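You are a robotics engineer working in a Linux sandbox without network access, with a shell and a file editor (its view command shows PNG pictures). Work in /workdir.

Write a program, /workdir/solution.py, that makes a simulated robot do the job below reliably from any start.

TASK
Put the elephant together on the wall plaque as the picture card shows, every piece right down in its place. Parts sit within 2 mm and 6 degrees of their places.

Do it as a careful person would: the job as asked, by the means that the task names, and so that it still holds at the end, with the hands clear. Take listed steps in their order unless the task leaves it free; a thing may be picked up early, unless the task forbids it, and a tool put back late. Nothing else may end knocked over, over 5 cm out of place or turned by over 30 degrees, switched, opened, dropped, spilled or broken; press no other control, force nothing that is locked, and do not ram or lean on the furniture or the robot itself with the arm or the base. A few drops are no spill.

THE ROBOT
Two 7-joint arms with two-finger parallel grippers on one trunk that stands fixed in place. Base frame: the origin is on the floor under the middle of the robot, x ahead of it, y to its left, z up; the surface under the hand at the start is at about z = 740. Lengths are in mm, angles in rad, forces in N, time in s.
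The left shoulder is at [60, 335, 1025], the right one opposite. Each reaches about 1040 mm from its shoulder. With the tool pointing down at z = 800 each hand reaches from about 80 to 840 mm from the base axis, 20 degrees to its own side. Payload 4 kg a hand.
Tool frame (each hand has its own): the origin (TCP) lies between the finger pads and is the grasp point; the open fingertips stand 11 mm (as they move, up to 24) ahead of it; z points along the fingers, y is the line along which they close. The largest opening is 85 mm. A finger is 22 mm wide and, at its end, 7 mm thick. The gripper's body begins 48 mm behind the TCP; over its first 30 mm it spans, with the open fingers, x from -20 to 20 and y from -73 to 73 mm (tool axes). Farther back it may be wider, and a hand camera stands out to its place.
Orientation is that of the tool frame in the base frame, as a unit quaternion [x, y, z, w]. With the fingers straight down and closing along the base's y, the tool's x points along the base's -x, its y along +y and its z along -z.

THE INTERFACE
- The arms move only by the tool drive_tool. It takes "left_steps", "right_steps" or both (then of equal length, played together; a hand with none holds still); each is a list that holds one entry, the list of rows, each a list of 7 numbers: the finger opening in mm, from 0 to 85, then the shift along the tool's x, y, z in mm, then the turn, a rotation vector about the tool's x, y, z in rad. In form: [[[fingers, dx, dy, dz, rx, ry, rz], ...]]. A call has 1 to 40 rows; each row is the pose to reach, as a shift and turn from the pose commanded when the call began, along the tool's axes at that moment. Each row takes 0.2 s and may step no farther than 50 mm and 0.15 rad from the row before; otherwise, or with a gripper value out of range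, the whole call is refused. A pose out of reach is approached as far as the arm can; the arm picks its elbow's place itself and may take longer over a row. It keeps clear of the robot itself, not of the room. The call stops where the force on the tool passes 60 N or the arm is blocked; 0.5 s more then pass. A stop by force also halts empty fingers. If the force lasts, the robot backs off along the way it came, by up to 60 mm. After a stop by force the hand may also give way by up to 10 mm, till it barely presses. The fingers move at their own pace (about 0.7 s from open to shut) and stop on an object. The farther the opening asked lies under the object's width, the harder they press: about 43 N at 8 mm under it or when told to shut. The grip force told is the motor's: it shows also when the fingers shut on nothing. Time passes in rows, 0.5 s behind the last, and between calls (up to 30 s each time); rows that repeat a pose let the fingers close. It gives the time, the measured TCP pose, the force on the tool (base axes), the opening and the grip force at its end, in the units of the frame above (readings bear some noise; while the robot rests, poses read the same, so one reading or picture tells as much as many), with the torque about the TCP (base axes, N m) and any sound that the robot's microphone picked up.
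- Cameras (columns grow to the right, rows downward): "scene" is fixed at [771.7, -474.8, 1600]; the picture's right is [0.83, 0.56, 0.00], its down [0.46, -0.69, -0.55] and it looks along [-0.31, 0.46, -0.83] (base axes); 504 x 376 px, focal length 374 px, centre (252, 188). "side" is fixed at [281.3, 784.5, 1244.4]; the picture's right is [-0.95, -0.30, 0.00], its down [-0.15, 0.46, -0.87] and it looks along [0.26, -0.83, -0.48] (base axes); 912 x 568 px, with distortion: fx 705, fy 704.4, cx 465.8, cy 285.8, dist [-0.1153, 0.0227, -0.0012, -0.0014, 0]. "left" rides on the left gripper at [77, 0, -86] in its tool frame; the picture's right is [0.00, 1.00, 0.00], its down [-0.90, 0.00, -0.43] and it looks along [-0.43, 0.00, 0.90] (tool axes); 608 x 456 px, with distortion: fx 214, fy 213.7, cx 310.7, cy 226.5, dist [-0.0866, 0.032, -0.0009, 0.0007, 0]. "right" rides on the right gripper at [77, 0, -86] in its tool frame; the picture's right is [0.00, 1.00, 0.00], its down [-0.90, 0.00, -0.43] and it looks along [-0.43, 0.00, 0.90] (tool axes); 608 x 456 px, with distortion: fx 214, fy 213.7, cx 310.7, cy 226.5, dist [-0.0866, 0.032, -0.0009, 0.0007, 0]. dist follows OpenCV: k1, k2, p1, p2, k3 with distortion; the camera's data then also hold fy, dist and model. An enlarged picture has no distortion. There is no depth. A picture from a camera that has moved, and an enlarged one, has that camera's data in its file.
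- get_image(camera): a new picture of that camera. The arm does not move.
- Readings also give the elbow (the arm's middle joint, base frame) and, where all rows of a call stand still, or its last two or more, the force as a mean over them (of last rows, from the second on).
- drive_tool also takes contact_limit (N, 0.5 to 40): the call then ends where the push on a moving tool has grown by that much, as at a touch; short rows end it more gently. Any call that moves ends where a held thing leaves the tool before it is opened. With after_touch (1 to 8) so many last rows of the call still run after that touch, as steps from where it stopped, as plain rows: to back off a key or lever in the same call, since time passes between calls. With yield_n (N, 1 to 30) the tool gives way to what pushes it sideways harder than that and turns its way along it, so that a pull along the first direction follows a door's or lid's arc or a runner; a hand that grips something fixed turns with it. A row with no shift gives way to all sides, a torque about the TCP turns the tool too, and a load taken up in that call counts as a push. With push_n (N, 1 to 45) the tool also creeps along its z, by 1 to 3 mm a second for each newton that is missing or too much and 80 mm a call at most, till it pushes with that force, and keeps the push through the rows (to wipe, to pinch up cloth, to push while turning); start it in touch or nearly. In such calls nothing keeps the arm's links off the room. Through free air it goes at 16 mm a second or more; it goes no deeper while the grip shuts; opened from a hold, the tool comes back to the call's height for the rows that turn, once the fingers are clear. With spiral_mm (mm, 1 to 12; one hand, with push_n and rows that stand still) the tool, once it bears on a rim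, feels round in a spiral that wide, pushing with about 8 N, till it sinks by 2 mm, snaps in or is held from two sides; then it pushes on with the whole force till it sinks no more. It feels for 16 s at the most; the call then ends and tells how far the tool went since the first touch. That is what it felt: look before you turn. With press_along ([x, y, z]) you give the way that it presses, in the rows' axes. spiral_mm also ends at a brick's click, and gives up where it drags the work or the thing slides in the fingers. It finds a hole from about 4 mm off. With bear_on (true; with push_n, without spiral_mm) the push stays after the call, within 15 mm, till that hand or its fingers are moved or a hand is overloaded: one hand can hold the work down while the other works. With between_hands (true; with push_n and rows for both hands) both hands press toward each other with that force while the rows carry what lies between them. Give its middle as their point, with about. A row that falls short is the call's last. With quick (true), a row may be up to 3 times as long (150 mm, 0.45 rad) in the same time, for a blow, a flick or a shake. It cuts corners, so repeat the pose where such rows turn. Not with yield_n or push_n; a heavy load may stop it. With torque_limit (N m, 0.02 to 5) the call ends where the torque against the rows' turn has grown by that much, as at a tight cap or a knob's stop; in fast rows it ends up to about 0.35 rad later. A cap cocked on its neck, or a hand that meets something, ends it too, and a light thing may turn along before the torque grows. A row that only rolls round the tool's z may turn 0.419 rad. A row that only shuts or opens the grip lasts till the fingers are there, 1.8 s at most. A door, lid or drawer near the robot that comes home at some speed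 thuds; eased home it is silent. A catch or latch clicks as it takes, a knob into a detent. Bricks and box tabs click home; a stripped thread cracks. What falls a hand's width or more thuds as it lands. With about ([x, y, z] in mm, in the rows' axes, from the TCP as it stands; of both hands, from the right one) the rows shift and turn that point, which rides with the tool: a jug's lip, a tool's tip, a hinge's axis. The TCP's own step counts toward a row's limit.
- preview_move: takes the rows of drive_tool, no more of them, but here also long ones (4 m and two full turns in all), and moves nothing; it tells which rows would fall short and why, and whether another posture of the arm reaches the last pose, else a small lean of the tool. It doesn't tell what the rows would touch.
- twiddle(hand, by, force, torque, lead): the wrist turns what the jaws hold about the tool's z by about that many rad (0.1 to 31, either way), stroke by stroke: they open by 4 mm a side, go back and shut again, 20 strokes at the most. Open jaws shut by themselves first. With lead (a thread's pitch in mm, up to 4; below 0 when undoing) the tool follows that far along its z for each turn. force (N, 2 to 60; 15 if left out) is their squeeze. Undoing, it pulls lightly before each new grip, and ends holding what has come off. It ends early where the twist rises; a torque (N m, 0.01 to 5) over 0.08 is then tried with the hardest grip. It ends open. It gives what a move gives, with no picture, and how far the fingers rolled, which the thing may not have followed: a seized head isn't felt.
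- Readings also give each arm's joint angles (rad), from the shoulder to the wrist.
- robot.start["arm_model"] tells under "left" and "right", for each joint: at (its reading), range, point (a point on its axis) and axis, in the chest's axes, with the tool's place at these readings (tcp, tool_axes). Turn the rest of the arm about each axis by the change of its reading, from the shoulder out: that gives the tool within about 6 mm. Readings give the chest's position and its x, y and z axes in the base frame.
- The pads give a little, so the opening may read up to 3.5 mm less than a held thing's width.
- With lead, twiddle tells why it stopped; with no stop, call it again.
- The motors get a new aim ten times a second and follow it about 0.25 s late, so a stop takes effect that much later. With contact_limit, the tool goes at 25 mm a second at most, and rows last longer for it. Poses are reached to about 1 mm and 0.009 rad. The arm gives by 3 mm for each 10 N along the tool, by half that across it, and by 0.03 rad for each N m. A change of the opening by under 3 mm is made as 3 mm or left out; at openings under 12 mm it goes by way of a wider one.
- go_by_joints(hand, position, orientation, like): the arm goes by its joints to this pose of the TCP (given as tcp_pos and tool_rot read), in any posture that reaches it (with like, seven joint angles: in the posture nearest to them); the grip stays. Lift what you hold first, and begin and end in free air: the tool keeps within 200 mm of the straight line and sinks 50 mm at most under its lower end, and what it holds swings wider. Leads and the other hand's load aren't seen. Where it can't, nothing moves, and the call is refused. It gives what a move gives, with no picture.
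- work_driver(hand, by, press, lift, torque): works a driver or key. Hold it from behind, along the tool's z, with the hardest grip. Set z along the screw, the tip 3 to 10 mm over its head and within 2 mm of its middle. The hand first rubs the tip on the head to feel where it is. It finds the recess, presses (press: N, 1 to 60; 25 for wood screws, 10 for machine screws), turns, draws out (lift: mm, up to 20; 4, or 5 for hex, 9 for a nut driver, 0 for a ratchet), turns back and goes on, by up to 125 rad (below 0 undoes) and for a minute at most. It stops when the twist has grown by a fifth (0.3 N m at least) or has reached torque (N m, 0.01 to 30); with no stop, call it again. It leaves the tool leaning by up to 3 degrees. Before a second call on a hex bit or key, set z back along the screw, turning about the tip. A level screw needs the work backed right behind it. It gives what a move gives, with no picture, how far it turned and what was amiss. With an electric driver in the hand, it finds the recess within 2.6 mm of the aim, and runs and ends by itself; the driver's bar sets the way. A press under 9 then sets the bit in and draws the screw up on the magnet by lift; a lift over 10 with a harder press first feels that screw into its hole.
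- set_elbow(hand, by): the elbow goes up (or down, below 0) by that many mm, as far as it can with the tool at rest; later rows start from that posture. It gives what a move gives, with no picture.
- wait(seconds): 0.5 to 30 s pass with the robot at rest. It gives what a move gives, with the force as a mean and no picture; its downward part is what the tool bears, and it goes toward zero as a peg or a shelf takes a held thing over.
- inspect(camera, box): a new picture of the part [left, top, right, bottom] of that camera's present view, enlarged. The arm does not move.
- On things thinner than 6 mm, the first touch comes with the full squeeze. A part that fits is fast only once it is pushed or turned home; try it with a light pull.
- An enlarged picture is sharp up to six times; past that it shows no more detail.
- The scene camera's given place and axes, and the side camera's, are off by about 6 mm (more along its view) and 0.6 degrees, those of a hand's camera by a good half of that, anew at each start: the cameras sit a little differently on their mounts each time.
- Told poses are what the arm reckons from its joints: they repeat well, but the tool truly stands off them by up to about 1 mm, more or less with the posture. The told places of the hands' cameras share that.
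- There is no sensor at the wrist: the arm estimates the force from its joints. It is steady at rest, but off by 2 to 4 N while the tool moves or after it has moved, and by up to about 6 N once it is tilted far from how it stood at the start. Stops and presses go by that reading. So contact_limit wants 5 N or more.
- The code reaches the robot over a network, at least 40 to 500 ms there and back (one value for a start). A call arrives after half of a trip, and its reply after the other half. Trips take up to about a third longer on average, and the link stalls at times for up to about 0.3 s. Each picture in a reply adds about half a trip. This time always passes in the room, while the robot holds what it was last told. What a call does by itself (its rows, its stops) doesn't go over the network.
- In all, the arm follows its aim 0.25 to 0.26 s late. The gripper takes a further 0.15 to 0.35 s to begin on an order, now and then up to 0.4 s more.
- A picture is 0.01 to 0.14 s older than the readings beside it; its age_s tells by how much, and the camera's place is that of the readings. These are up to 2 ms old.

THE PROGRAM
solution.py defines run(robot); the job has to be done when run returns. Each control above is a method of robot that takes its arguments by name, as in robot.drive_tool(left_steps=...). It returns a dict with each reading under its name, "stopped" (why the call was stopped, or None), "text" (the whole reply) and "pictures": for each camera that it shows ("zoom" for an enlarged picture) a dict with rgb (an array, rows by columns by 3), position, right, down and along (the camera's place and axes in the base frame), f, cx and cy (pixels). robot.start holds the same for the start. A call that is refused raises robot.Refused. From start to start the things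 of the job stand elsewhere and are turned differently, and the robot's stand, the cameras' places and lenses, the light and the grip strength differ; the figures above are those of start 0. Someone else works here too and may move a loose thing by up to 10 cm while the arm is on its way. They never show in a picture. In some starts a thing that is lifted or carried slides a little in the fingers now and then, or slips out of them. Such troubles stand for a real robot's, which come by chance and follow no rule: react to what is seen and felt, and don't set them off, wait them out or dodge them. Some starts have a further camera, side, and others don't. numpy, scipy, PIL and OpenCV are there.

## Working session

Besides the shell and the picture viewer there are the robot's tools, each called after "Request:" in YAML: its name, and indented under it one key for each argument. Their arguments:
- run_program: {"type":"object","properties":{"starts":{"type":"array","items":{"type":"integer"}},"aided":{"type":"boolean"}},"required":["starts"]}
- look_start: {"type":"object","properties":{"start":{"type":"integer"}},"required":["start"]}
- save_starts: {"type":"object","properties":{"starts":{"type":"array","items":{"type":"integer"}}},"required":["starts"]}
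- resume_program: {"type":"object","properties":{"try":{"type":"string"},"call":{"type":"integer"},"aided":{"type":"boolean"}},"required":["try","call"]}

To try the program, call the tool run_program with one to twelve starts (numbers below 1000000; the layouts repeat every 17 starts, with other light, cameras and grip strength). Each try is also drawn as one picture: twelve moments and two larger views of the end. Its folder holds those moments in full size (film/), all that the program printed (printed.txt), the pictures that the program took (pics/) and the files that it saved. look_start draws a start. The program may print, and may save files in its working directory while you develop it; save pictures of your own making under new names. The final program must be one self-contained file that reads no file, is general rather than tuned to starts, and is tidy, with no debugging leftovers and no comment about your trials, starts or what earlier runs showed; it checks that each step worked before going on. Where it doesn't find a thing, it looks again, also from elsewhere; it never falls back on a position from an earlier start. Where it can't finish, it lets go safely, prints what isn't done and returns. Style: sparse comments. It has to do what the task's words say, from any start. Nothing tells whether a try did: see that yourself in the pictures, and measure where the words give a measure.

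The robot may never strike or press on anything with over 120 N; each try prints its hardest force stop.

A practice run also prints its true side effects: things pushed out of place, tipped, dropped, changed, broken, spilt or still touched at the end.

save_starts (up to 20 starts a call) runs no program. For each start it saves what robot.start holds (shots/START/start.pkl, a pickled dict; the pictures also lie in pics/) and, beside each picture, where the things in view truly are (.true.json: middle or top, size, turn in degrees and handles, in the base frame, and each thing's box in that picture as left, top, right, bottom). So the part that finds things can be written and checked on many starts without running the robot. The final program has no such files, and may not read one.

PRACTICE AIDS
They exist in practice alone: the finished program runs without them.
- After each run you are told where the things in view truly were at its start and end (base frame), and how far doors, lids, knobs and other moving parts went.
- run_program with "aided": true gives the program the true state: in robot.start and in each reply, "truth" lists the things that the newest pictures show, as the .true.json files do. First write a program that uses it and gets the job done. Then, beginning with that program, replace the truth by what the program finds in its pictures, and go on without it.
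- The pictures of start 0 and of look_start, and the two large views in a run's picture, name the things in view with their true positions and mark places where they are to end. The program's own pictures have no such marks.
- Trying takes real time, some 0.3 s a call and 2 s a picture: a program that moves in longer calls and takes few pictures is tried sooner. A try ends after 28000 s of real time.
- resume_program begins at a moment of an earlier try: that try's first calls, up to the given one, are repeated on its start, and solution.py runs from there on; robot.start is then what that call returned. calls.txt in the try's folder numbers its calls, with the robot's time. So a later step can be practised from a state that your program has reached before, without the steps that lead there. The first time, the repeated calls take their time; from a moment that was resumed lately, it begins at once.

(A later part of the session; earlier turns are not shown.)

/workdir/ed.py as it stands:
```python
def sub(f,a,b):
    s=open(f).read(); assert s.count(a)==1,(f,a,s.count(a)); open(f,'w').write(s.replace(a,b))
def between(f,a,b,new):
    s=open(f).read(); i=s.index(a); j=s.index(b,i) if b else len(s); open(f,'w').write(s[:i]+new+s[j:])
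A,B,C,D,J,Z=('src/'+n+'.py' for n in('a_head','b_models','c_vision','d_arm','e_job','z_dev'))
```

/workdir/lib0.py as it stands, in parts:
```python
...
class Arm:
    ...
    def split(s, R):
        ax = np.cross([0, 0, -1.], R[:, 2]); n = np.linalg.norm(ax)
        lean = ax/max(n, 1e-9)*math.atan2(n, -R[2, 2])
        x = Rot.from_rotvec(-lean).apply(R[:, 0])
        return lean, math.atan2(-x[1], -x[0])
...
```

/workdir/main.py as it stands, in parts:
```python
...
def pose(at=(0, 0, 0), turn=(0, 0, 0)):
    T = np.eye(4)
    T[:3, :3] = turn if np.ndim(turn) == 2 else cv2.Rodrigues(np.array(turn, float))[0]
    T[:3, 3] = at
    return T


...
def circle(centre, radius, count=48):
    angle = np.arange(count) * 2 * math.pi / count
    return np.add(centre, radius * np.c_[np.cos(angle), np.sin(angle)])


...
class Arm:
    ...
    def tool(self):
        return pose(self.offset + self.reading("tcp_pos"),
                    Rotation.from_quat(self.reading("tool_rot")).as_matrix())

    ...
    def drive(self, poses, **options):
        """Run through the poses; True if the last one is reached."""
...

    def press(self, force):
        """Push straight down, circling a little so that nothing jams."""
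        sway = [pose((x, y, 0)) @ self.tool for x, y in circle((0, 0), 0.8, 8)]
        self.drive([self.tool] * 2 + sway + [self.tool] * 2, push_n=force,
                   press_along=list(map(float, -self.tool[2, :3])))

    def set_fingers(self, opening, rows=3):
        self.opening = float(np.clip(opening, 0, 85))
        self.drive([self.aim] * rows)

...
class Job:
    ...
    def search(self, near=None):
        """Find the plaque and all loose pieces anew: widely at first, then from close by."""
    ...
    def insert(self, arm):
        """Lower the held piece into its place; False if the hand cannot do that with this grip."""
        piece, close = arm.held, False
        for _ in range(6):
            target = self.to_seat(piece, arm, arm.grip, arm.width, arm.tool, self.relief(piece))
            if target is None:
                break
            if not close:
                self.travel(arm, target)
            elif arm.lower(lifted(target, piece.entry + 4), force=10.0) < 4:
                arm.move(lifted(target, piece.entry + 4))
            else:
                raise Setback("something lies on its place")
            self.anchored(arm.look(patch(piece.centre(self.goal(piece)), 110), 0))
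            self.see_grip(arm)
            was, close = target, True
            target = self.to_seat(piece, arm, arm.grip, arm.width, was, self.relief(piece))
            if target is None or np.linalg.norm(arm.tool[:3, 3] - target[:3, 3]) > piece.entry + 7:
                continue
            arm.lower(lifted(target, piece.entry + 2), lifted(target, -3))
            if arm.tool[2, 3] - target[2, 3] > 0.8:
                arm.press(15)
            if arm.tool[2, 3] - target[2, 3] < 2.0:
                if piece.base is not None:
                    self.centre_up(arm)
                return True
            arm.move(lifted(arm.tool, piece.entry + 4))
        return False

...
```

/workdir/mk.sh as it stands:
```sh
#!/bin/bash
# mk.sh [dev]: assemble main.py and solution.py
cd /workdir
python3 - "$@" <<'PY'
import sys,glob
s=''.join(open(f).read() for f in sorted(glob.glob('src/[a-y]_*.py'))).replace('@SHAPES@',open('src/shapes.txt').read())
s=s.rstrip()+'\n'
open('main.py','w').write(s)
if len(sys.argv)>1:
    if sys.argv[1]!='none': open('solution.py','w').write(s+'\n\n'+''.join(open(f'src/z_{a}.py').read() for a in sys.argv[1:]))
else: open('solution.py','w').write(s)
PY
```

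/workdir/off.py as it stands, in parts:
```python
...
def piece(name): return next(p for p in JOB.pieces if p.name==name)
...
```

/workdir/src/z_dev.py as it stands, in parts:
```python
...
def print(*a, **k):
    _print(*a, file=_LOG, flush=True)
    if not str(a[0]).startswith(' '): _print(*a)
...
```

```bash
cd /workdir && sed -n '593,645p;692,806p' runs/033_start53/log.txt | grep -v -E "preview|cand|   pic" | cut -c1-185 | sed 's/j567 \[[^]]*\]//' | grep -v -E "fit.* resting_pose" | head -110
```

```text
 plan mirror boss right cost 1.3 gcost 0 w 20.0 open 42 pitch 0 target [605.  65. 807.] cpu 0.1
  c266 t556.0 right move<travel n15  at [ 501.  -286.9  844. ] miss [-1.3  0.5  0. ] [0.1 0.  0.4] w2.5  o85/84.8 F[0.1, 1.4, 0.9]
 plan mirror boss right cost 1.3 gcost 0 w 20.0 open 42 pitch 0 target [605.  65. 807.] cpu 0.1
  c269 t559.5 right move<travel n6  at [ 557.8 -232.1  815.1] miss [-0.9  0.6 -0.2] [0.1 0.  0.4] w2.6  o42/42.4 F[1.3, 1.0, 0.4]
  c271 t562.4 right move<take n4  at [ 557.6 -232.   806.3] miss [-0.8  0.4 -0. ] [ 0.1  0.  -0.2] w2.6  o42/42.4 F[0.6, 0.8, 0.2]
  c272 t564.8 right lower<take n7 [7.0] at [ 558.  -233.1  784. ] miss [-0.4 -0.7 -0.3] [ 0.  -0.1 -0.2] w2.6  o42/42.4 F[0.3, 1.0, 0.8]
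  c273 t567.5 right set_fingers<take n5  at [ 558.1 -233.   784.3] miss [-0.2 -0.4  0.1] [ 0.1  0.1 -0.1] w2.6  o11/20.0 F[0.3, 0.8, 1.2]
  c274 t569.8 right move<rise n6  at [ 558.1 -232.9  829. ] miss [ 0.   0.1 -0.3] [ 0.  0. -0.] w2.6  o11/20.0 F[0.6, 2.0, 0.2]
   fit332 best_fit_slid mirror boss pics [93] share 1.00 -> [ 558.2 -232.7  792.6] yaw -0.0 tilt 0.3 d [-0.13 -0.42 -0.08] [ 0.27 -0.21 -0.  ]
   fit333 best_fit_slid mirror boss pics [93] share 1.00 -> [ 558.2 -232.7  792.6] yaw -0.0 tilt 0.3 d [-0.13 -0.42 -0.08] [ 0.27 -0.21 -0.  ]
  c276 t575.1 right move<travel n18  at [605.   65.2 829.1] miss [ 0.5 -0.1 -0.3] [-0.2  0.1  0. ] w3.0  o11/20.0 F[-0.3, 0.6, 0.4]
   fit334 best_fit plaque pics [94] share 1.00 -> [590.7  90.5 760.3] yaw -90.2 tilt 0.0 d [-0.07  0.21  0.38] [-0.    0.03  0.  ]
   fit335 best_fit plaque pics [94] share 1.00 -> [590.7  90.5 760.3] yaw -90.2 tilt 0.0 d [-0.07  0.21  0.38] [-0.    0.03  0.  ]
   fit336 see_grip mirror boss pics [95] share 1.00 -> [605.2  65.2 792.7] yaw -0.0 tilt 0.4 d [ 0.1   0.04 -0.01] [ 0.15 -0.16 -0.  ]
  c279 t578.3 right lower<insert n3 [10.0] at [605.   65.2 821.1] miss [ 0.3 -0.4 -0.6] [ 0.  -0.1  0.1] w3.0  o11/20.0 F[0.8, 0.7, 0.9]
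  c280 t580.1 right move<insert n4  at [605.1  65.2 821.4] miss [ 0.4 -0.4 -0.3] [ 0.  -0.1  0.1] w3.0  o11/20.0 F[0.9, 0.6, 0.8]
   fit337 best_fit plaque pics [96] share 0.98 -> [590.6  90.3 760.3] yaw -90.2 tilt 0.1 d [ 0.15 -0.15  0.4 ] [-0.    0.07 -0.03]
   fit338 best_fit plaque pics [96] share 0.98 -> [590.6  90.3 760.3] yaw -90.2 tilt 0.1 d [ 0.15 -0.15  0.4 ] [-0.    0.07 -0.03]
   fit339 see_grip mirror boss pics [97] share 1.00 -> [605.1  65.  785. ] yaw -0.1 tilt 0.1 d [ 0.02  0.07 -0.01] [ 0.13 -0.12 -0.  ]
  c283 t583.9 right lower<insert n6 [7.0] at [604.7  65.9 815.1] miss [ 0.1  0.5 10.4] [0.  0.  0.1] w3.0  o11/20.0 F[0.8, 0.8, -0.3] stopped in row 6 (right hand): th
  c284 t587.3 right press<insert n12 [15] at [603.   64.7 809.7] miss [-1.7 -1.2 -5.4] [ 0.1 -0.2 -0.2] w3.0  o11/20.0 F[-6.4, -3.9, 12.5]
  c285 t589.0 right centre_up<insert n3  at [603.4  65.1 809.5] miss [-0.8 -0.3 -0.2] [ 0.  -0.1  0.1] w3.0  o11/20.0 F[-7.7, -4.1, 12.9]
  c286 t590.7 right centre_up<insert n3  at [605.8  66.9 808.8] miss [ 1.   1.2 -0.8] [-0.1  0.1 -0. ] w3.0  o11/20.0 F[-5.2, -2.4, 10.2]
  c287 t593.2 right set_fingers<let_go n3  at [605.6  66.8 808.9] miss [ 0.5  0.8 -0.5] [-0.1  0.2 -0. ] w3.0  o26/25.7 F[0.2, 1.0, 0.4]
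  c288 t595.0 right move<rise n4  at [607.3  67.2 817.2] miss [ 1.7  0.4 -7.4] [-0. -0.  0.] w3.0  o26/25.7 F[0.7, 0.1, 0.3]
  c289 t596.8 right move<rise n4  at [605.8  66.6 824.4] miss [ 0.2 -0.2 -0.2] [-0. -0.  0.] w3.0  o26/25.7 F[1.0, 0.8, 0.6]
   fit340 best_fit plaque pics [98] share 0.98 -> [592.8  91.9 760.4] yaw -90.1 tilt 0.1 d [-1.6   2.2   0.45] [0.04 0.1  0.08]
   fit341 best_fit plaque pics [98] share 0.99 -> [592.8  91.9 760.4] yaw -90.1 tilt 0.1 d [-1.6   2.2   0.45] [0.04 0.1  0.08]
  c291 t599.9 right move<travel n5  at [563.5  24.3 846.2] miss [0.1 0.4 0.3] [-0.2  0.   0.1] w3.0  o85/84.8 F[0.9, 1.4, 0.6]
   fit342 best_fit plaque pics [99] share 0.99 -> [592.9  91.9 760.4] yaw -90.1 tilt 0.2 d [0.01 0.17 0.44] [-0.06  0.15  0.01]
   fit343 best_fit plaque pics [99] share 0.99 -> [592.9  91.9 760.4] yaw -90.1 tilt 0.2 d [0.01 0.17 0.44] [-0.06  0.15  0.01]
   fit346 seat_in mirror boss pics [98, 99] share 0.02 -> [603.4  64.2 771.5] yaw -89.9 tilt 0.1 d [ 2.61 -3.6   0.26] [0. 0. 0.]
 seat_in mirror boss seated False rel [ 0.13 -0.8   1.07] [-0.27 -0.24 90.08] cpu 0.2
  c293 t604.5 right move<travel n12  at [534.7  48.6 859.1] miss [ 0.1  0.3 -0.4] [-0.2 -0.   0. ] w2.3  o85/84.8 F[1.6, 1.0, 0.9]
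   fit352 best_fit plaque pics [100] share 1.00 -> [593.   91.8 759.9] yaw -90.1 tilt 0.1 d [ 0.07  0.09 -0.04] [-0.03  0.11  0.01]
mirror boss: it is not right down in its place; looking again
  c299 t615.8 right move<rise n4  at [644.7  -9.3 859.5] miss [0.  0.1 0.1] [-0.  0. -0.] w2.3  o85/84.8 F[0.2, 1.7, 1.3]
  c300 t618.2 right move<travel n7  at [577.8  35.9 950.2] miss [-0.3  0.2  0.2] [0.1 0.1 0.2] w2.4  o85/84.8 F[0.8, 0.8, 0.5]
   fit422 best_fit plaque pics [103] share 0.91 -> [592.8  92.  760.1] yaw -90.1 tilt 0.1 d [ 0.07 -0.18  0.18] [-0.07 -0.02  0.04]
   fit423 best_fit plaque pics [103] share 0.91 -> [592.8  92.  760.1] yaw -90.1 tilt 0.1 d [ 0.07 -0.18  0.18] [-0.07 -0.02  0.04]
 spot_pieces mirror boss: [609.3  66.  783.7] yaw -62.4 tilt 21.3 cpu 0.9
 plan mirror boss left cost 1.9 gcost 0 w 20.0 open 42 pitch 0 target [607.  67. 807.] cpu 0.1
  c302 t624.6 right move<travel n18  at [ 380.4 -439.6 1010.7] miss [0.3 0.3 0.8] [ 0.1 -0.1 -0.1] w0.7  o85/84.8 F[0.5, 1.1, 0.5]
  c303 t630.5 left move<travel n24  at [530.9  46.8 879.8] miss [-0.2 -0.2 -1.4] [ 0.  -0.1 -0.1] w3.9  o85/85.3 F[0.1, -0.2, 0.3]
 plan mirror boss left cost 1.9 gcost 0 w 20.0 open 42 pitch 0 target [607.  67. 807.] cpu 0.1
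  c306 t637.5 left move<travel n24  at [591.7  60.6 830.5] miss [ 0.4  0.2 -1. ] [-0.1 -0.2  0.1] w1.4  o42/42.4 F[0.6, -0.5, 0.9]
  c307 t639.7 left move<travel n6  at [598.7  61.8 829.3] miss [-0.2 -0.3 -0.6] [-0.2 -0.1 -0. ] w1.1  o42/42.4 F[0.5, 0.8, -1.0]
  c309 t642.4 left move<take n4  at [600.8  60.8 831.9] miss [-0.  -0.3 -0.6] [-0.1 -0.2  0.2] w1.1  o42/42.4 F[1.2, -0.7, -1.3]
  c310 t644.8 left lower<take n7 [7.0] at [600.2  61.9 810.4] miss [-0.3  0.2 -0.1] [-0.2 -0.2  0.2] w1.1  o42/42.4 F[0.2, 0.0, 0.6]
  c311 t647.2 left set_fingers<take n5  at [600.3  61.5 810.2] miss [-0.1 -0.3 -0.3] [-0.1  0.2 -0.2] w1.1  o11/20.0 F[0.3, 0.0, 0.2]
  c312 t649.0 left move<rise n4  at [600.2  61.4 830. ] miss [-0.1 -0.1 -0.2] [0. 0. 0.] w1.1  o11/20.0 F[-0.5, -0.6, -0.2]
   fit460 best_fit_slid mirror boss pics [106] share 0.64 -> [606.7  65.9 794.7] yaw -60.1 tilt 11.0 d [ 0.46  1.05 -0.05] [ 0.47  0.02 -0.  ]
   fit461 best_fit_slid mirror boss pics [106] share 0.64 -> [606.7  65.9 794.7] yaw -60.1 tilt 11.0 d [ 0.46  1.05 -0.05] [ 0.47  0.02 -0.  ]
   fit462 best_fit_slid mirror boss pics [106] share 0.97 -> [608.8  68.4 795.3] yaw -59.3 tilt 19.1 d [-0.64  4.16 -0.06] [ 8.05  3.09 -0.  ]
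   fit463 best_fit_slid mirror boss pics [106] share 0.96 -> [608.6  68.3 795.5] yaw -59.3 tilt 19.1 d [-0.65  4.01 -3.8 ] [ 8.12  3.09 -0.  ]
   fit464 best_fit_slid mirror boss pics [106] share 0.97 -> [608.9  68.5 795.1] yaw -59.3 tilt 19.0 d [-0.62  4.3   3.71] [ 8.    3.09 -0.  ]
   fit465 best_fit_slid mirror boss pics [106] share 0.97 -> [608.8  68.4 795.2] yaw -59.3 tilt 19.0 d [-0.63  0.2  -0.12] [ 8.04  3.09 -0.  ]
   fit466 best_fit_slid mirror boss pics [106] share 0.96 -> [608.7  68.3 795.5] yaw -59.3 tilt 19.1 d [-0.64  0.05 -3.86] [ 8.1   3.09 -0.  ]
   fit467 best_fit_slid mirror boss pics [106] share 0.97 -> [609.   68.5 795. ] yaw -59.3 tilt 19.0 d [-0.62  0.33  3.66] [ 7.98  3.09 -0.  ]
   fit468 best_fit_slid mirror boss pics [106] share 0.96 -> [608.7  68.3 795.4] yaw -59.3 tilt 19.1 d [-0.64  8.1   0.04] [8.09 3.08 0.  ]
   fit469 best_fit_slid mirror boss pics [106] share 0.96 -> [608.6  68.3 795.6] yaw -59.3 tilt 19.1 d [-0.65  7.97 -3.74] [ 8.14  3.09 -0.  ]
   fit470 best_fit_slid mirror boss pics [106] share 0.46 -> [590.2  57.1 801.4] yaw -60.3 tilt 30.1 d [ -0.32 -12.07  13.89] [19.7  -0.45 -0.07]
  c314 t653.8 left move<travel n13  at [509.7 256.6 829.2] miss [-0.4  0.3 -0.1] [-0.   0.2  0.1] w0.6  o11/20.0 F[-1.3, 0.5, -1.7]
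  c315 t658.1 left lower<put_aside n16 [7.0] at [510.4 255.9 782.9] miss [ 0.3 -0.4  6.6] [-0.   0.2  0.1] w0.6  o11/20.0 F[-0.1, 0.1, 0.5] stopped in row 16 (left han
  c316 t660.2 left set_fingers<let_go n3  at [510.4 256.  782.9] miss [0.  0.1 0. ] [-0.  0.  0.] w0.6  o26/25.7 F[0.0, 0.3, -0.8]
  c317 t662.2 left move<rise n5  at [509.7 256.8 818.9] miss [-0.7  0.8 -0.3] [-0.  0.  0.] w0.6  o26/25.7 F[1.1, 1.6, -0.4]
 plan mirror boss left cost 1.2 gcost 0 w 20.0 open 42 pitch 0 target [607.  67. 807.] cpu 0.1
  c318 t667.5 left move<travel n21  at [455.8 309.3 844.6] miss [-0.4  0.2 -0.1] [ 0.3  0.  -0.3] w2.4  o85/85.3 F[-0.4, -0.4, -0.5]
 plan mirror boss left cost 1.2 gcost 0 w 20.0 open 42 pitch 0 target [607.  67. 807.] cpu 0.1
  c321 t671.1 left move<travel n6  at [510.  254.6 815.3] miss [-0.1 -0.   0. ] [ 0.3  0.1 -0.3] w2.5  o42/42.4 F[-1.2, 0.1, -1.1]
  c323 t673.8 left move<take n4  at [509.5 254.1 806.4] miss [-0.6 -0.5  0. ] [-0.3 -0.  -0.3] w2.5  o42/42.4 F[-0.1, 0.0, -0.4]
  c324 t676.2 left lower<take n7 [7.0] at [509.7 254.9 784.1] miss [-0.4  0.3 -0.3] [-0.3 -0.  -0.3] w2.5  o42/42.4 F[1.6, -0.5, -0.2]
  c325 t678.6 left set_fingers<take n5  at [510.  254.9 784.5] miss [0.  0.2 0.2] [-0.2 -0.   0.3] w2.5  o11/20.0 F[0.9, -0.5, 0.1]
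  c326 t680.8 left move<rise n6  at [509.8 254.9 829. ] miss [-0.2  0.  -0.4] [-0. -0. -0.] w2.5  o11/20.0 F[-0.9, 1.0, -0.5]
   fit477 best_fit_slid mirror boss pics [109] share 0.97 -> [510.  254.8 792.6] yaw -60.2 tilt 0.3 d [-0.13  0.17  0.11] [ 0.02 -0.35  0.  ]
   fit478 best_fit_slid mirror boss pics [109] share 0.97 -> [510.  254.8 792.6] yaw -60.2 tilt 0.3 d [-0.13  0.17  0.11] [ 0.02 -0.35  0.  ]
  c328 t685.3 left move<travel n13  at [606.2  66.8 829.3] miss [-0.6 -0.2 -0. ] [0.1 0.2 0. ] w2.8  o11/20.0 F[-0.1, -0.4, -0.1]
   fit479 best_fit plaque pics [110] share 0.98 -> [593.   91.5 759.9] yaw -90.0 tilt 0.1 d [ 0.53  0.2  -0.03] [0.   0.13 0.15]
   fit480 best_fit plaque pics [110] share 0.98 -> [593.   91.5 759.9] yaw -90.0 tilt 0.1 d [ 0.53  0.2  -0.03] [0.   0.13 0.15]
   fit481 see_grip mirror boss pics [111] share 0.98 -> [606.4  66.6 792.9] yaw -60.2 tilt 0.5 d [ 0.12  0.01 -0.01] [ 0.03 -0.13 -0.  ]
  c331 t688.3 left lower<insert n3 [10.0] at [607.5  66.5 821.3] miss [0.5 0.1 0.1] [ 0.3 -0.1 -0. ] w2.8  o11/20.0 F[0.0, 0.9, -0.6]
  c332 t690.1 left move<insert n4  at [607.2  66.3 821.7] miss [ 0.2 -0.1  0.5] [ 0.3 -0.1 -0. ] w2.8  o11/20.0 F[0.1, 0.9, -0.7]
   fit482 best_fit plaque pics [112] share 0.96 -> [593.2  91.1 760.2] yaw -90.0 tilt 0.1 d [0.33 0.18 0.27] [-0.01  0.13 -0.01]
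   fit483 best_fit plaque pics [112] share 0.96 -> [593.2  91.1 760.2] yaw -90.0 tilt 0.1 d [0.33 0.18 0.27] [-0.01  0.13 -0.01]
   fit484 see_grip mirror boss pics [113] share 0.98 -> [607.3  66.4 785.3] yaw -60.2 tilt 0.2 d [ 0.05 -0.05 -0.  ] [ 0.   -0.08 -0.  ]
  c335 t694.0 left lower<insert n6 [7.0] at [607.3  66.3 807.6] miss [0.1 0.2 3.1] [0.2 0.2 0. ] w2.8  o11/19.7 F[-0.6, 0.3, 3.7]
  c336 t696.5 left set_fingers<let_go n3  at [607.2  66.4 807.7] miss [-0.1  0.1  0.1] [ 0.  -0.3  0. ] w2.8  o26/25.7 F[0.2, 0.1, -1.0]
  c337 t698.2 left move<rise n4  at [607.1  65.9 820.8] miss [-0.1 -0.5 -2.6] [-0. -0.  0.] w2.8  o26/25.7 F[0.1, -0.3, -0.9]
  c338 t700.0 left move<rise n4  at [607.   66.8 822.5] miss [-0.2  0.4 -0.9] [-0. -0.  0.] w2.8  o26/25.7 F[0.4, 0.0, -0.2]
   fit485 best_fit plaque pics [114] share 0.96 -> [593.3  91.4 760.2] yaw -90.0 tilt 0.1 d [-0.29  0.15  0.26] [-0.02  0.14  0.02]
   fit486 best_fit plaque pics [114] share 0.96 -> [593.3  91.4 760.2] yaw -90.0 tilt 0.1 d [-0.29  0.15  0.26] [-0.02  0.14  0.02]
  c340 t702.9 left move<travel n5  at [566.3 107.9 845.8] miss [-0.   0.3  0. ] [-0.4 -0.1  0.1] w2.7  o85/85.3 F[1.0, 0.8, -0.7]
   fit487 best_fit plaque pics [115] share 0.99 -> [593.3  91.4 760. ] yaw -89.9 tilt 0.2 d [ 0.   -0.01  0.11] [-0.01  0.19  0.  ]
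   fit488 best_fit plaque pics [115] share 0.99 -> [593.3  91.4 760. ] yaw -89.9 tilt 0.2 d [ 0.   -0.01  0.11] [-0.01  0.19  0.  ]
   fit491 seat_in mirror boss pics [114, 115] share 1.00 -> [607.5  66.4 770.9] yaw -89.7 tilt 0.0 d [-0.05  0.08 -0.05] [0. 0. 0.]
 seat_in mirror boss seated True rel [-0.03  0.56 -0.  ] [ 0.01 -0.19  0.25] cpu 0.1
```

```bash
cd /workdir && cat > pr1.py <<'EOF'
import glob,re,numpy as np
n=0
for d in sorted(glob.glob('runs/0[2-3]*_start*')):
    try: L=open(d+'/log.txt').read().split('\n')
    except: continue
    name=''
    for i,l in enumerate(L):
        m=re.match(r' plan (.*?) (left|right)',l)
        if m: name=m[1]
        if 'lower<insert' in l and '[7.0]' in l: n+=1; low=l
        if 'press<insert' in l:
            g=lambda l:[np.array(re.search(k+r' ?\[([^\]]*)\]',l)[1].replace(',',' ').split(),float) for k in (' at',' miss',' F')]
            a,b=g(low),g(l); tz=a[0][2]-a[1][2]+3
            nxt=next(x for x in L[i+1:] if x.startswith('  c')).split()[3]
            seat=next((x for x in L[i+1:] if x.startswith(' seat_in') or x.startswith(' plan')),'')
            print(d[5:],name,f"stop {a[0][2]-tz:.1f} after {b[0][2]-tz:.1f} lat {(b[0]-(a[0]-a[1]))[:2].round(1)} F {b[2]}",nxt,'True' in seat)
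print(n)
EOF
python3 pr1.py
```

```text
023_start19 head stop 2.5 after -0.5 lat [ 0.9 -0.5] F [-2.5 -0.8 14.1] set_fingers<let_go True
023_start20 hind leg stop 4.3 after -2.2 lat [0.6 0.6] F [-4.1 -1.5 12.9] set_fingers<let_go True
023_start22 hind leg stop 4.5 after 0.8 lat [0.  0.1] F [-3.7 -1.7 12.8] set_fingers<let_go True
023_start25 head stop 4.4 after 0.2 lat [0.7 0.4] F [-2.7 -2.4 16.2] set_fingers<let_go True
023_start26 hind leg stop 1.4 after 0.8 lat [0.5 0.7] F [-2.5 -2.9 13.9] set_fingers<let_go True
023_start27 saddle cloth stop 0.9 after 0.0 lat [1.4 0.6] F [-4.9 -1.8 15.3] set_fingers<let_go True
024_start28 tail stop 4.6 after -0.9 lat [ 0.9 -0.6] F [-7.3  3.8 14.6] set_fingers<let_go False
024_start30 front leg stop 1.2 after 1.0 lat [-0.2 -0.5] F [-3.   2.3 14.8] set_fingers<let_go True
024_start32 body stop 4.1 after -0.4 lat [ 0.7 -0.6] F [-9.3  4.8 15.7] set_fingers<let_go True
024_start33 tail stop 0.8 after 0.7 lat [ 0.5 -0.5] F [-3.4  2.5 14.5] set_fingers<let_go True
024_start33 front leg stop 1.1 after 0.9 lat [ 0.  -0.2] F [-2.2  3.8 15.2] set_fingers<let_go True
024_start33 saddle cloth stop 8.3 after -2.1 lat [1.5 0.5] F [-4.5 -3.2 14. ] set_fingers<let_go True
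024_start33 mirror boss stop 0.9 after -1.1 lat [1.2 0.7] F [-3.  -2.1 13.7] set_fingers<let_go True
024_start35 hind leg stop 4.2 after 0.0 lat [0.5 0.5] F [-6.4 -1.3 15.8] set_fingers<let_go True
024_start39 tail stop 4.0 after 0.3 lat [ 0.8 -0.2] F [-3.8  3.7 15.3] set_fingers<let_go True
026_start40 hind leg stop 3.9 after 0.1 lat [0.4 0.3] F [-6.  -3.3 16.2] set_fingers<let_go True
026_start42 ear stop 8.1 after -1.8 lat [1.6 0. ] F [-4.3  1.1 14.3] centre_up<insert True
026_start43 front leg stop 1.4 after 1.1 lat [-0.1 -0.6] F [-5.1  2.1 14.4] set_fingers<let_go True
026_start45 body stop 0.9 after 0.6 lat [ 0.3 -0.1] F [-2.3 -0.1 13.8] set_fingers<let_go True
026_start45 hind leg stop 3.8 after -0.6 lat [0.1 0.4] F [-3.1 -0.8 14.4] set_fingers<let_go True
026_start46 body stop 4.7 after 0.1 lat [ 0.5 -0.5] F [-6.6  5.  13.1] set_fingers<let_go True
026_start46 hind leg stop 4.0 after 0.9 lat [0.1 0.7] F [-3.9 -3.5 14. ] set_fingers<let_go True
026_start47 trunk stop 2.5 after 1.7 lat [0.  0.7] F [-9.  -3.7 15.2] set_fingers<let_go True
026_start47 ear stop 7.8 after -0.3 lat [ 0.8 -0.5] F [-6.5  5.2 15. ] centre_up<insert True
026_start48 tail stop 4.8 after 0.2 lat [ 0.8 -0.7] F [-6.2  3.4 14.8] set_fingers<let_go True
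026_start48 front leg stop 4.3 after -0.2 lat [ 0.7 -0.6] F [-5.1  2.9 14.1] set_fingers<let_go True
026_start49 body stop 4.2 after 0.3 lat [ 0.6 -0.5] F [-6.4  2.9 14. ] set_fingers<let_go True
026_start49 hind leg stop 0.9 after 0.7 lat [ 0.4 -0.6] F [-3.6  3.2 15. ] set_fingers<let_go True
026_start49 mirror boss stop 7.8 after -1.1 lat [0.6 1.1] F [-5.5 -2.9 15.4] centre_up<insert True
026_start50 saddle cloth stop 7.8 after -0.3 lat [0.6 0.3] F [-2.9 -3.2 13.7] centre_up<insert True
026_start51 tail stop 0.8 after -0.4 lat [ 1.  -0.2] F [-4.6  3.3 14.6] set_fingers<let_go False
026_start51 body stop 0.8 after 0.5 lat [ 0.4 -0.5] F [-5.1  1.9 13.9] set_fingers<let_go True
026_start51 hind leg stop 4.7 after 1.1 lat [0.  0.3] F [-5.4 -2.9 15.4] set_fingers<let_go True
033_start21 body stop 0.8 after -1.2 lat [ 0.3 -0.5] F [-4.   2.3 14. ] set_fingers<let_go True
033_start52 tail stop 4.6 after 0.0 lat [ 0.7 -0.6] F [-4.4  3.1 15. ] set_fingers<let_go True
033_start52 body stop 4.9 after 2.3 lat [0. 0.] F [-5.2  3.5 13.3] move<insert True
033_start52 body stop 4.4 after -0.1 lat [-0.1 -0.5] F [-5.   2.8 13.3] set_fingers<let_go True
033_start53 trunk stop 1.0 after 0.6 lat [1.2 0.2] F [-3.4  1.9 14.8] set_fingers<let_go True
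033_start53 mirror boss stop 7.4 after 2.0 lat [-1.6 -0.7] F [-6.4 -3.9 12.5] centre_up<insert False
033_start54 body stop 4.7 after -0.4 lat [0.8 0. ] F [-7.6  3.3 15.3] set_fingers<let_go True
033_start56 saddle cloth stop 8.4 after -0.3 lat [0.5 0.2] F [-5.9 -3.1 15.3] set_fingers<let_go True
033_start57 trunk stop 1.0 after -0.1 lat [0.6 0.5] F [-6.3 -4.  15.2] set_fingers<let_go True
033_start57 body stop 4.3 after 0.0 lat [ 0.2 -0.6] F [-4.7  3.6 14.9] set_fingers<let_go True
033_start57 ear stop 8.0 after -2.0 lat [ 1.4 -0.4] F [-5.9  3.  13.6] centre_up<insert True
033_start58 body stop 3.6 after -0.8 lat [ 0.3 -0.7] F [-1.3  2.4  9.2] set_fingers<let_go True
033_start58 saddle cloth stop 8.1 after -0.5 lat [0.3 0.3] F [-5.2 -3.7 14.5] set_fingers<let_go True
033_start58 mirror boss stop 7.3 after -1.8 lat [0.8 1.4] F [-3.6 -1.9 10.7] centre_up<insert True
033_start60 hind leg stop 1.2 after -1.4 lat [0.9 0.6] F [-4.1 -1.8 15.1] set_fingers<let_go True
033_start60 mirror boss stop 8.8 after -2.4 lat [1.  0.5] F [-4.8 -0.5 15. ] centre_up<insert True
033_start72 saddle cloth stop 8.5 after -0.4 lat [0.6 0. ] F [-8.  -3.3 15.7] centre_up<insert True
415
```

```bash
cd /workdir && for d in 026_start42 026_start47 026_start50 033_start58 033_start60 033_start72; do echo $d; grep -A5 -B1 "press<insert" runs/$d/log.txt | grep -B2 -A3 "centre_up" | grep "^  c" | sed 's/j567 \[[^]]*\]//; s/\] \[[^]]*\] w[0-9.]*/]/' | cut -c14-140; done
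```

```text
026_start42
 left lower<insert n6 [7.0] at [619.1  73.5 804.2] miss [ 0.8 -0.1 11.1]  o21/29.9 F[-1.0, -2.1, 0.3] stopped in row 5 (left ha
 left press<insert n12 [15] at [619.9  73.6 794.3] miss [ 0.8  0.1 -9.9]  o21/29.9 F[-4.3, 1.1, 14.3]
 left centre_up<insert n3  at [619.9  73.6 794.2] miss [ 1.7  0.2 -0.1]  o21/29.9 F[-1.5, 0.1, 13.9]
 left centre_up<insert n3  at [619.9  73.6 794.2] miss [ 2.9  0.3 -0.1]  o21/29.9 F[1.1, 0.9, 13.0]
 left set_fingers<let_go n3  at [619.8  73.6 794.5] miss [-0.1  0.   0.3]  o36/36.1 F[-0.4, -0.9, 0.4]
 left move<rise n5  at [615.5  73.7 805.1] miss [ -4.3   0.1 -10.3]  o36/36.1 F[-0.6, -0.2, 0.6]
 left move<rise n4  at [619.1  73.3 815.8] miss [-0.7 -0.3  0.4]  o36/36.1 F[-1.0, 0.1, -0.4]
026_start47
 left lower<insert n6 [7.0] at [620.3  73.4 803.9] miss [ 0.4 -0.4 10.8]  o21/29.9 F[-0.7, 0.3, -0.2] stopped in row 5 (left ha
 left press<insert n12 [15] at [620.7  73.3 795.8] miss [ 0.4 -0.1 -8.1]  o21/29.9 F[-6.5, 5.2, 15.0]
 left centre_up<insert n3  at [620.6  73.2 795.8] miss [ 1.2 -0.5  0. ]  o21/29.9 F[-2.7, 4.0, 14.2]
 left centre_up<insert n3  at [620.5  73.2 795.7] miss [ 2.  -0.9 -0.1]  o21/29.9 F[-0.2, 2.6, 13.3]
 left set_fingers<let_go n3  at [620.4  73.3 795.9] miss [ 1.3 -0.5  0.1]  o36/36.0 F[-0.6, 1.8, -0.1]
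 left move<rise n4  at [618.5  74.3 806. ] miss [-1.9  1.  -9.8]  o36/36.0 F[0.6, 1.7, -0.5]
 left move<rise n4  at [620.   73.2 815.9] miss [-0.4 -0.1  0.1]  o36/36.0 F[-1.7, 2.3, -1.1]
026_start50
 right lower<insert n6 [7.0] at [612.3  15.4 802.8] miss [ 0.4 -0.  10.8]  o43/51.6 F[0.0, -1.1, 0.4] stopped in row 5 (right h
 right press<insert n12 [15] at [612.5  15.7 794.7] miss [ 0.2  0.3 -8.1]  o43/51.6 F[-2.9, -3.2, 13.7]
 right centre_up<insert n3  at [612.6  15.8 794.7] miss [0.8 0.8 0. ]  o43/51.6 F[-2.9, -3.2, 14.3]
 right centre_up<insert n3  at [612.5  15.7 794.6] miss [ 1.3  1.3 -0.1]  o43/51.6 F[-0.6, -0.3, 14.0]
 right set_fingers<let_go n3  at [612.5  15.6 794.7] miss [0.9 0.8 0. ]  o58/58.1 F[1.0, -0.9, 1.0]
 right move<rise n4  at [611.4  14.1 802.8] miss [ -1.1  -1.5 -10. ]  o58/58.1 F[0.8, 1.2, 0.5]
 right move<rise n4  at [612.3  15.7 813.4] miss [-0.2  0.1  0.6]  o58/58.1 F[0.2, -0.9, -0.5]
033_start58
 right lower<insert n6 [7.0] at [605.1  65.6 814.7] miss [-0.1  0.1 10.3]  o11/20.0 F[0.6, -0.2, 0.0] stopped in row 6 (right h
 right press<insert n12 [15] at [606.   66.9 805.6] miss [ 0.9  1.3 -9.1]  o11/20.0 F[-3.6, -1.9, 10.7]
 right centre_up<insert n3  at [605.8  66.8 805.6] miss [1.1 1.1 0. ]  o11/20.0 F[-0.3, 1.0, 9.9]
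 right centre_up<insert n3  at [605.2  66.  805.6] miss [1.4 1.2 0. ]  o11/20.0 F[0.1, 0.9, 9.9]
 right set_fingers<let_go n3  at [605.1  66.  805.7] miss [0.9 0.8 0.1]  o26/25.6 F[-1.3, -0.3, 3.1]
 right move<rise n4  at [603.5  63.4 814.8] miss [-1.6 -2.6 -6.9]  o26/25.6 F[0.3, -0.2, -0.2]
 right move<rise n4  at [604.9  66.3 821.7] miss [-0.2  0.3 -0. ]  o26/25.6 F[-0.2, -0.5, -0.6]
033_start60
 right lower<insert n6 [7.0] at [604.7  16.6 816.5] miss [ 0.7  0.4 11.8]  o11/19.9 F[-1.4, 1.4, -0.3] stopped in row 5 (right 
 right press<insert n12 [15] at [605.   16.7 805.3] miss [  0.3   0.1 -11.2]  o11/19.9 F[-4.8, -0.5, 15.0]
 right centre_up<insert n3  at [605.   16.7 805.2] miss [ 1.4  0.6 -0.1]  o11/19.9 F[-1.7, 1.1, 13.7]
 right centre_up<insert n3  at [604.9  16.7 805.2] miss [ 2.4  1.1 -0.1]  o11/19.9 F[0.4, 2.1, 13.0]
 right set_fingers<let_go n3  at [604.7  16.7 805.4] miss [-0.2  0.   0.2]  o26/26.0 F[-0.9, 2.2, 0.3]
 right move<rise n4  at [601.4  15.4 810.6] miss [ -3.3  -1.3 -10.3]  o26/26.0 F[-0.8, 2.3, -0.1]
 right move<rise n4  at [604.3  16.5 820.5] miss [-0.4 -0.2 -0.4]  o26/26.0 F[-0.9, 1.3, 0.7]
033_start72
 right lower<insert n6 [7.0] at [608.5 115.6 802.6] miss [ 0.2  0.2 11.5]  o43/51.2 F[-0.3, 0.1, 1.3] stopped in row 5 (right h
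 right press<insert n12 [15] at [608.9 115.4 793.7] miss [ 0.4 -0.2 -8.9]  o43/51.5 F[-8.0, -3.3, 15.7]
 right centre_up<insert n3  at [608.9 115.5 793.7] miss [0.9 0.5 0. ]  o43/51.5 F[-5.3, -1.5, 14.6]
 right centre_up<insert n3  at [608.9 115.5 793.7] miss [1.5 0.9 0. ]  o43/51.5 F[-4.2, 0.0, 14.0]
 right set_fingers<let_go n3  at [608.8 115.5 793.8] miss [1.  0.6 0.1]  o58/57.9 F[-2.2, 1.1, 2.0]
 right move<rise n5  at [607.8 114.1 803.9] miss [ -1.   -1.4 -10.1]  o58/57.9 F[-0.4, 0.4, 0.9]
 right move<rise n4  at [608.5 115.9 814.4] miss [-0.3  0.4  0.4]  o58/57.9 F[-0.1, -0.4, 1.0]
```

```bash
cd /workdir && cat > e4.py <<'EOF'
from ed import *
between(D,"    def press(self, force):","    def set_fingers",'''    def press(self, force):
        """Push straight down, circling a little so that nothing jams, and ease off again."""
        down = list(map(float, -self.tool[2, :3]))
        sway = [pose((x, y, 0)) @ self.tool for x, y in circle((0, 0), 0.8, 8)]
        self.drive([self.tool] * 2 + sway + [self.tool] * 2, push_n=force, press_along=down)
        self.drive([self.aim] * 5, push_n=3, press_along=down)

''')
sub(J,"""            if arm.tool[2, 3] - target[2, 3] < 2.0:
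""","""            if arm.tool[2, 3] - target[2, 3] < (2.0 if piece.base is None else 1.4):
""")
EOF
python3 e4.py && ./mk.sh dev
```

```text
(no output)
```

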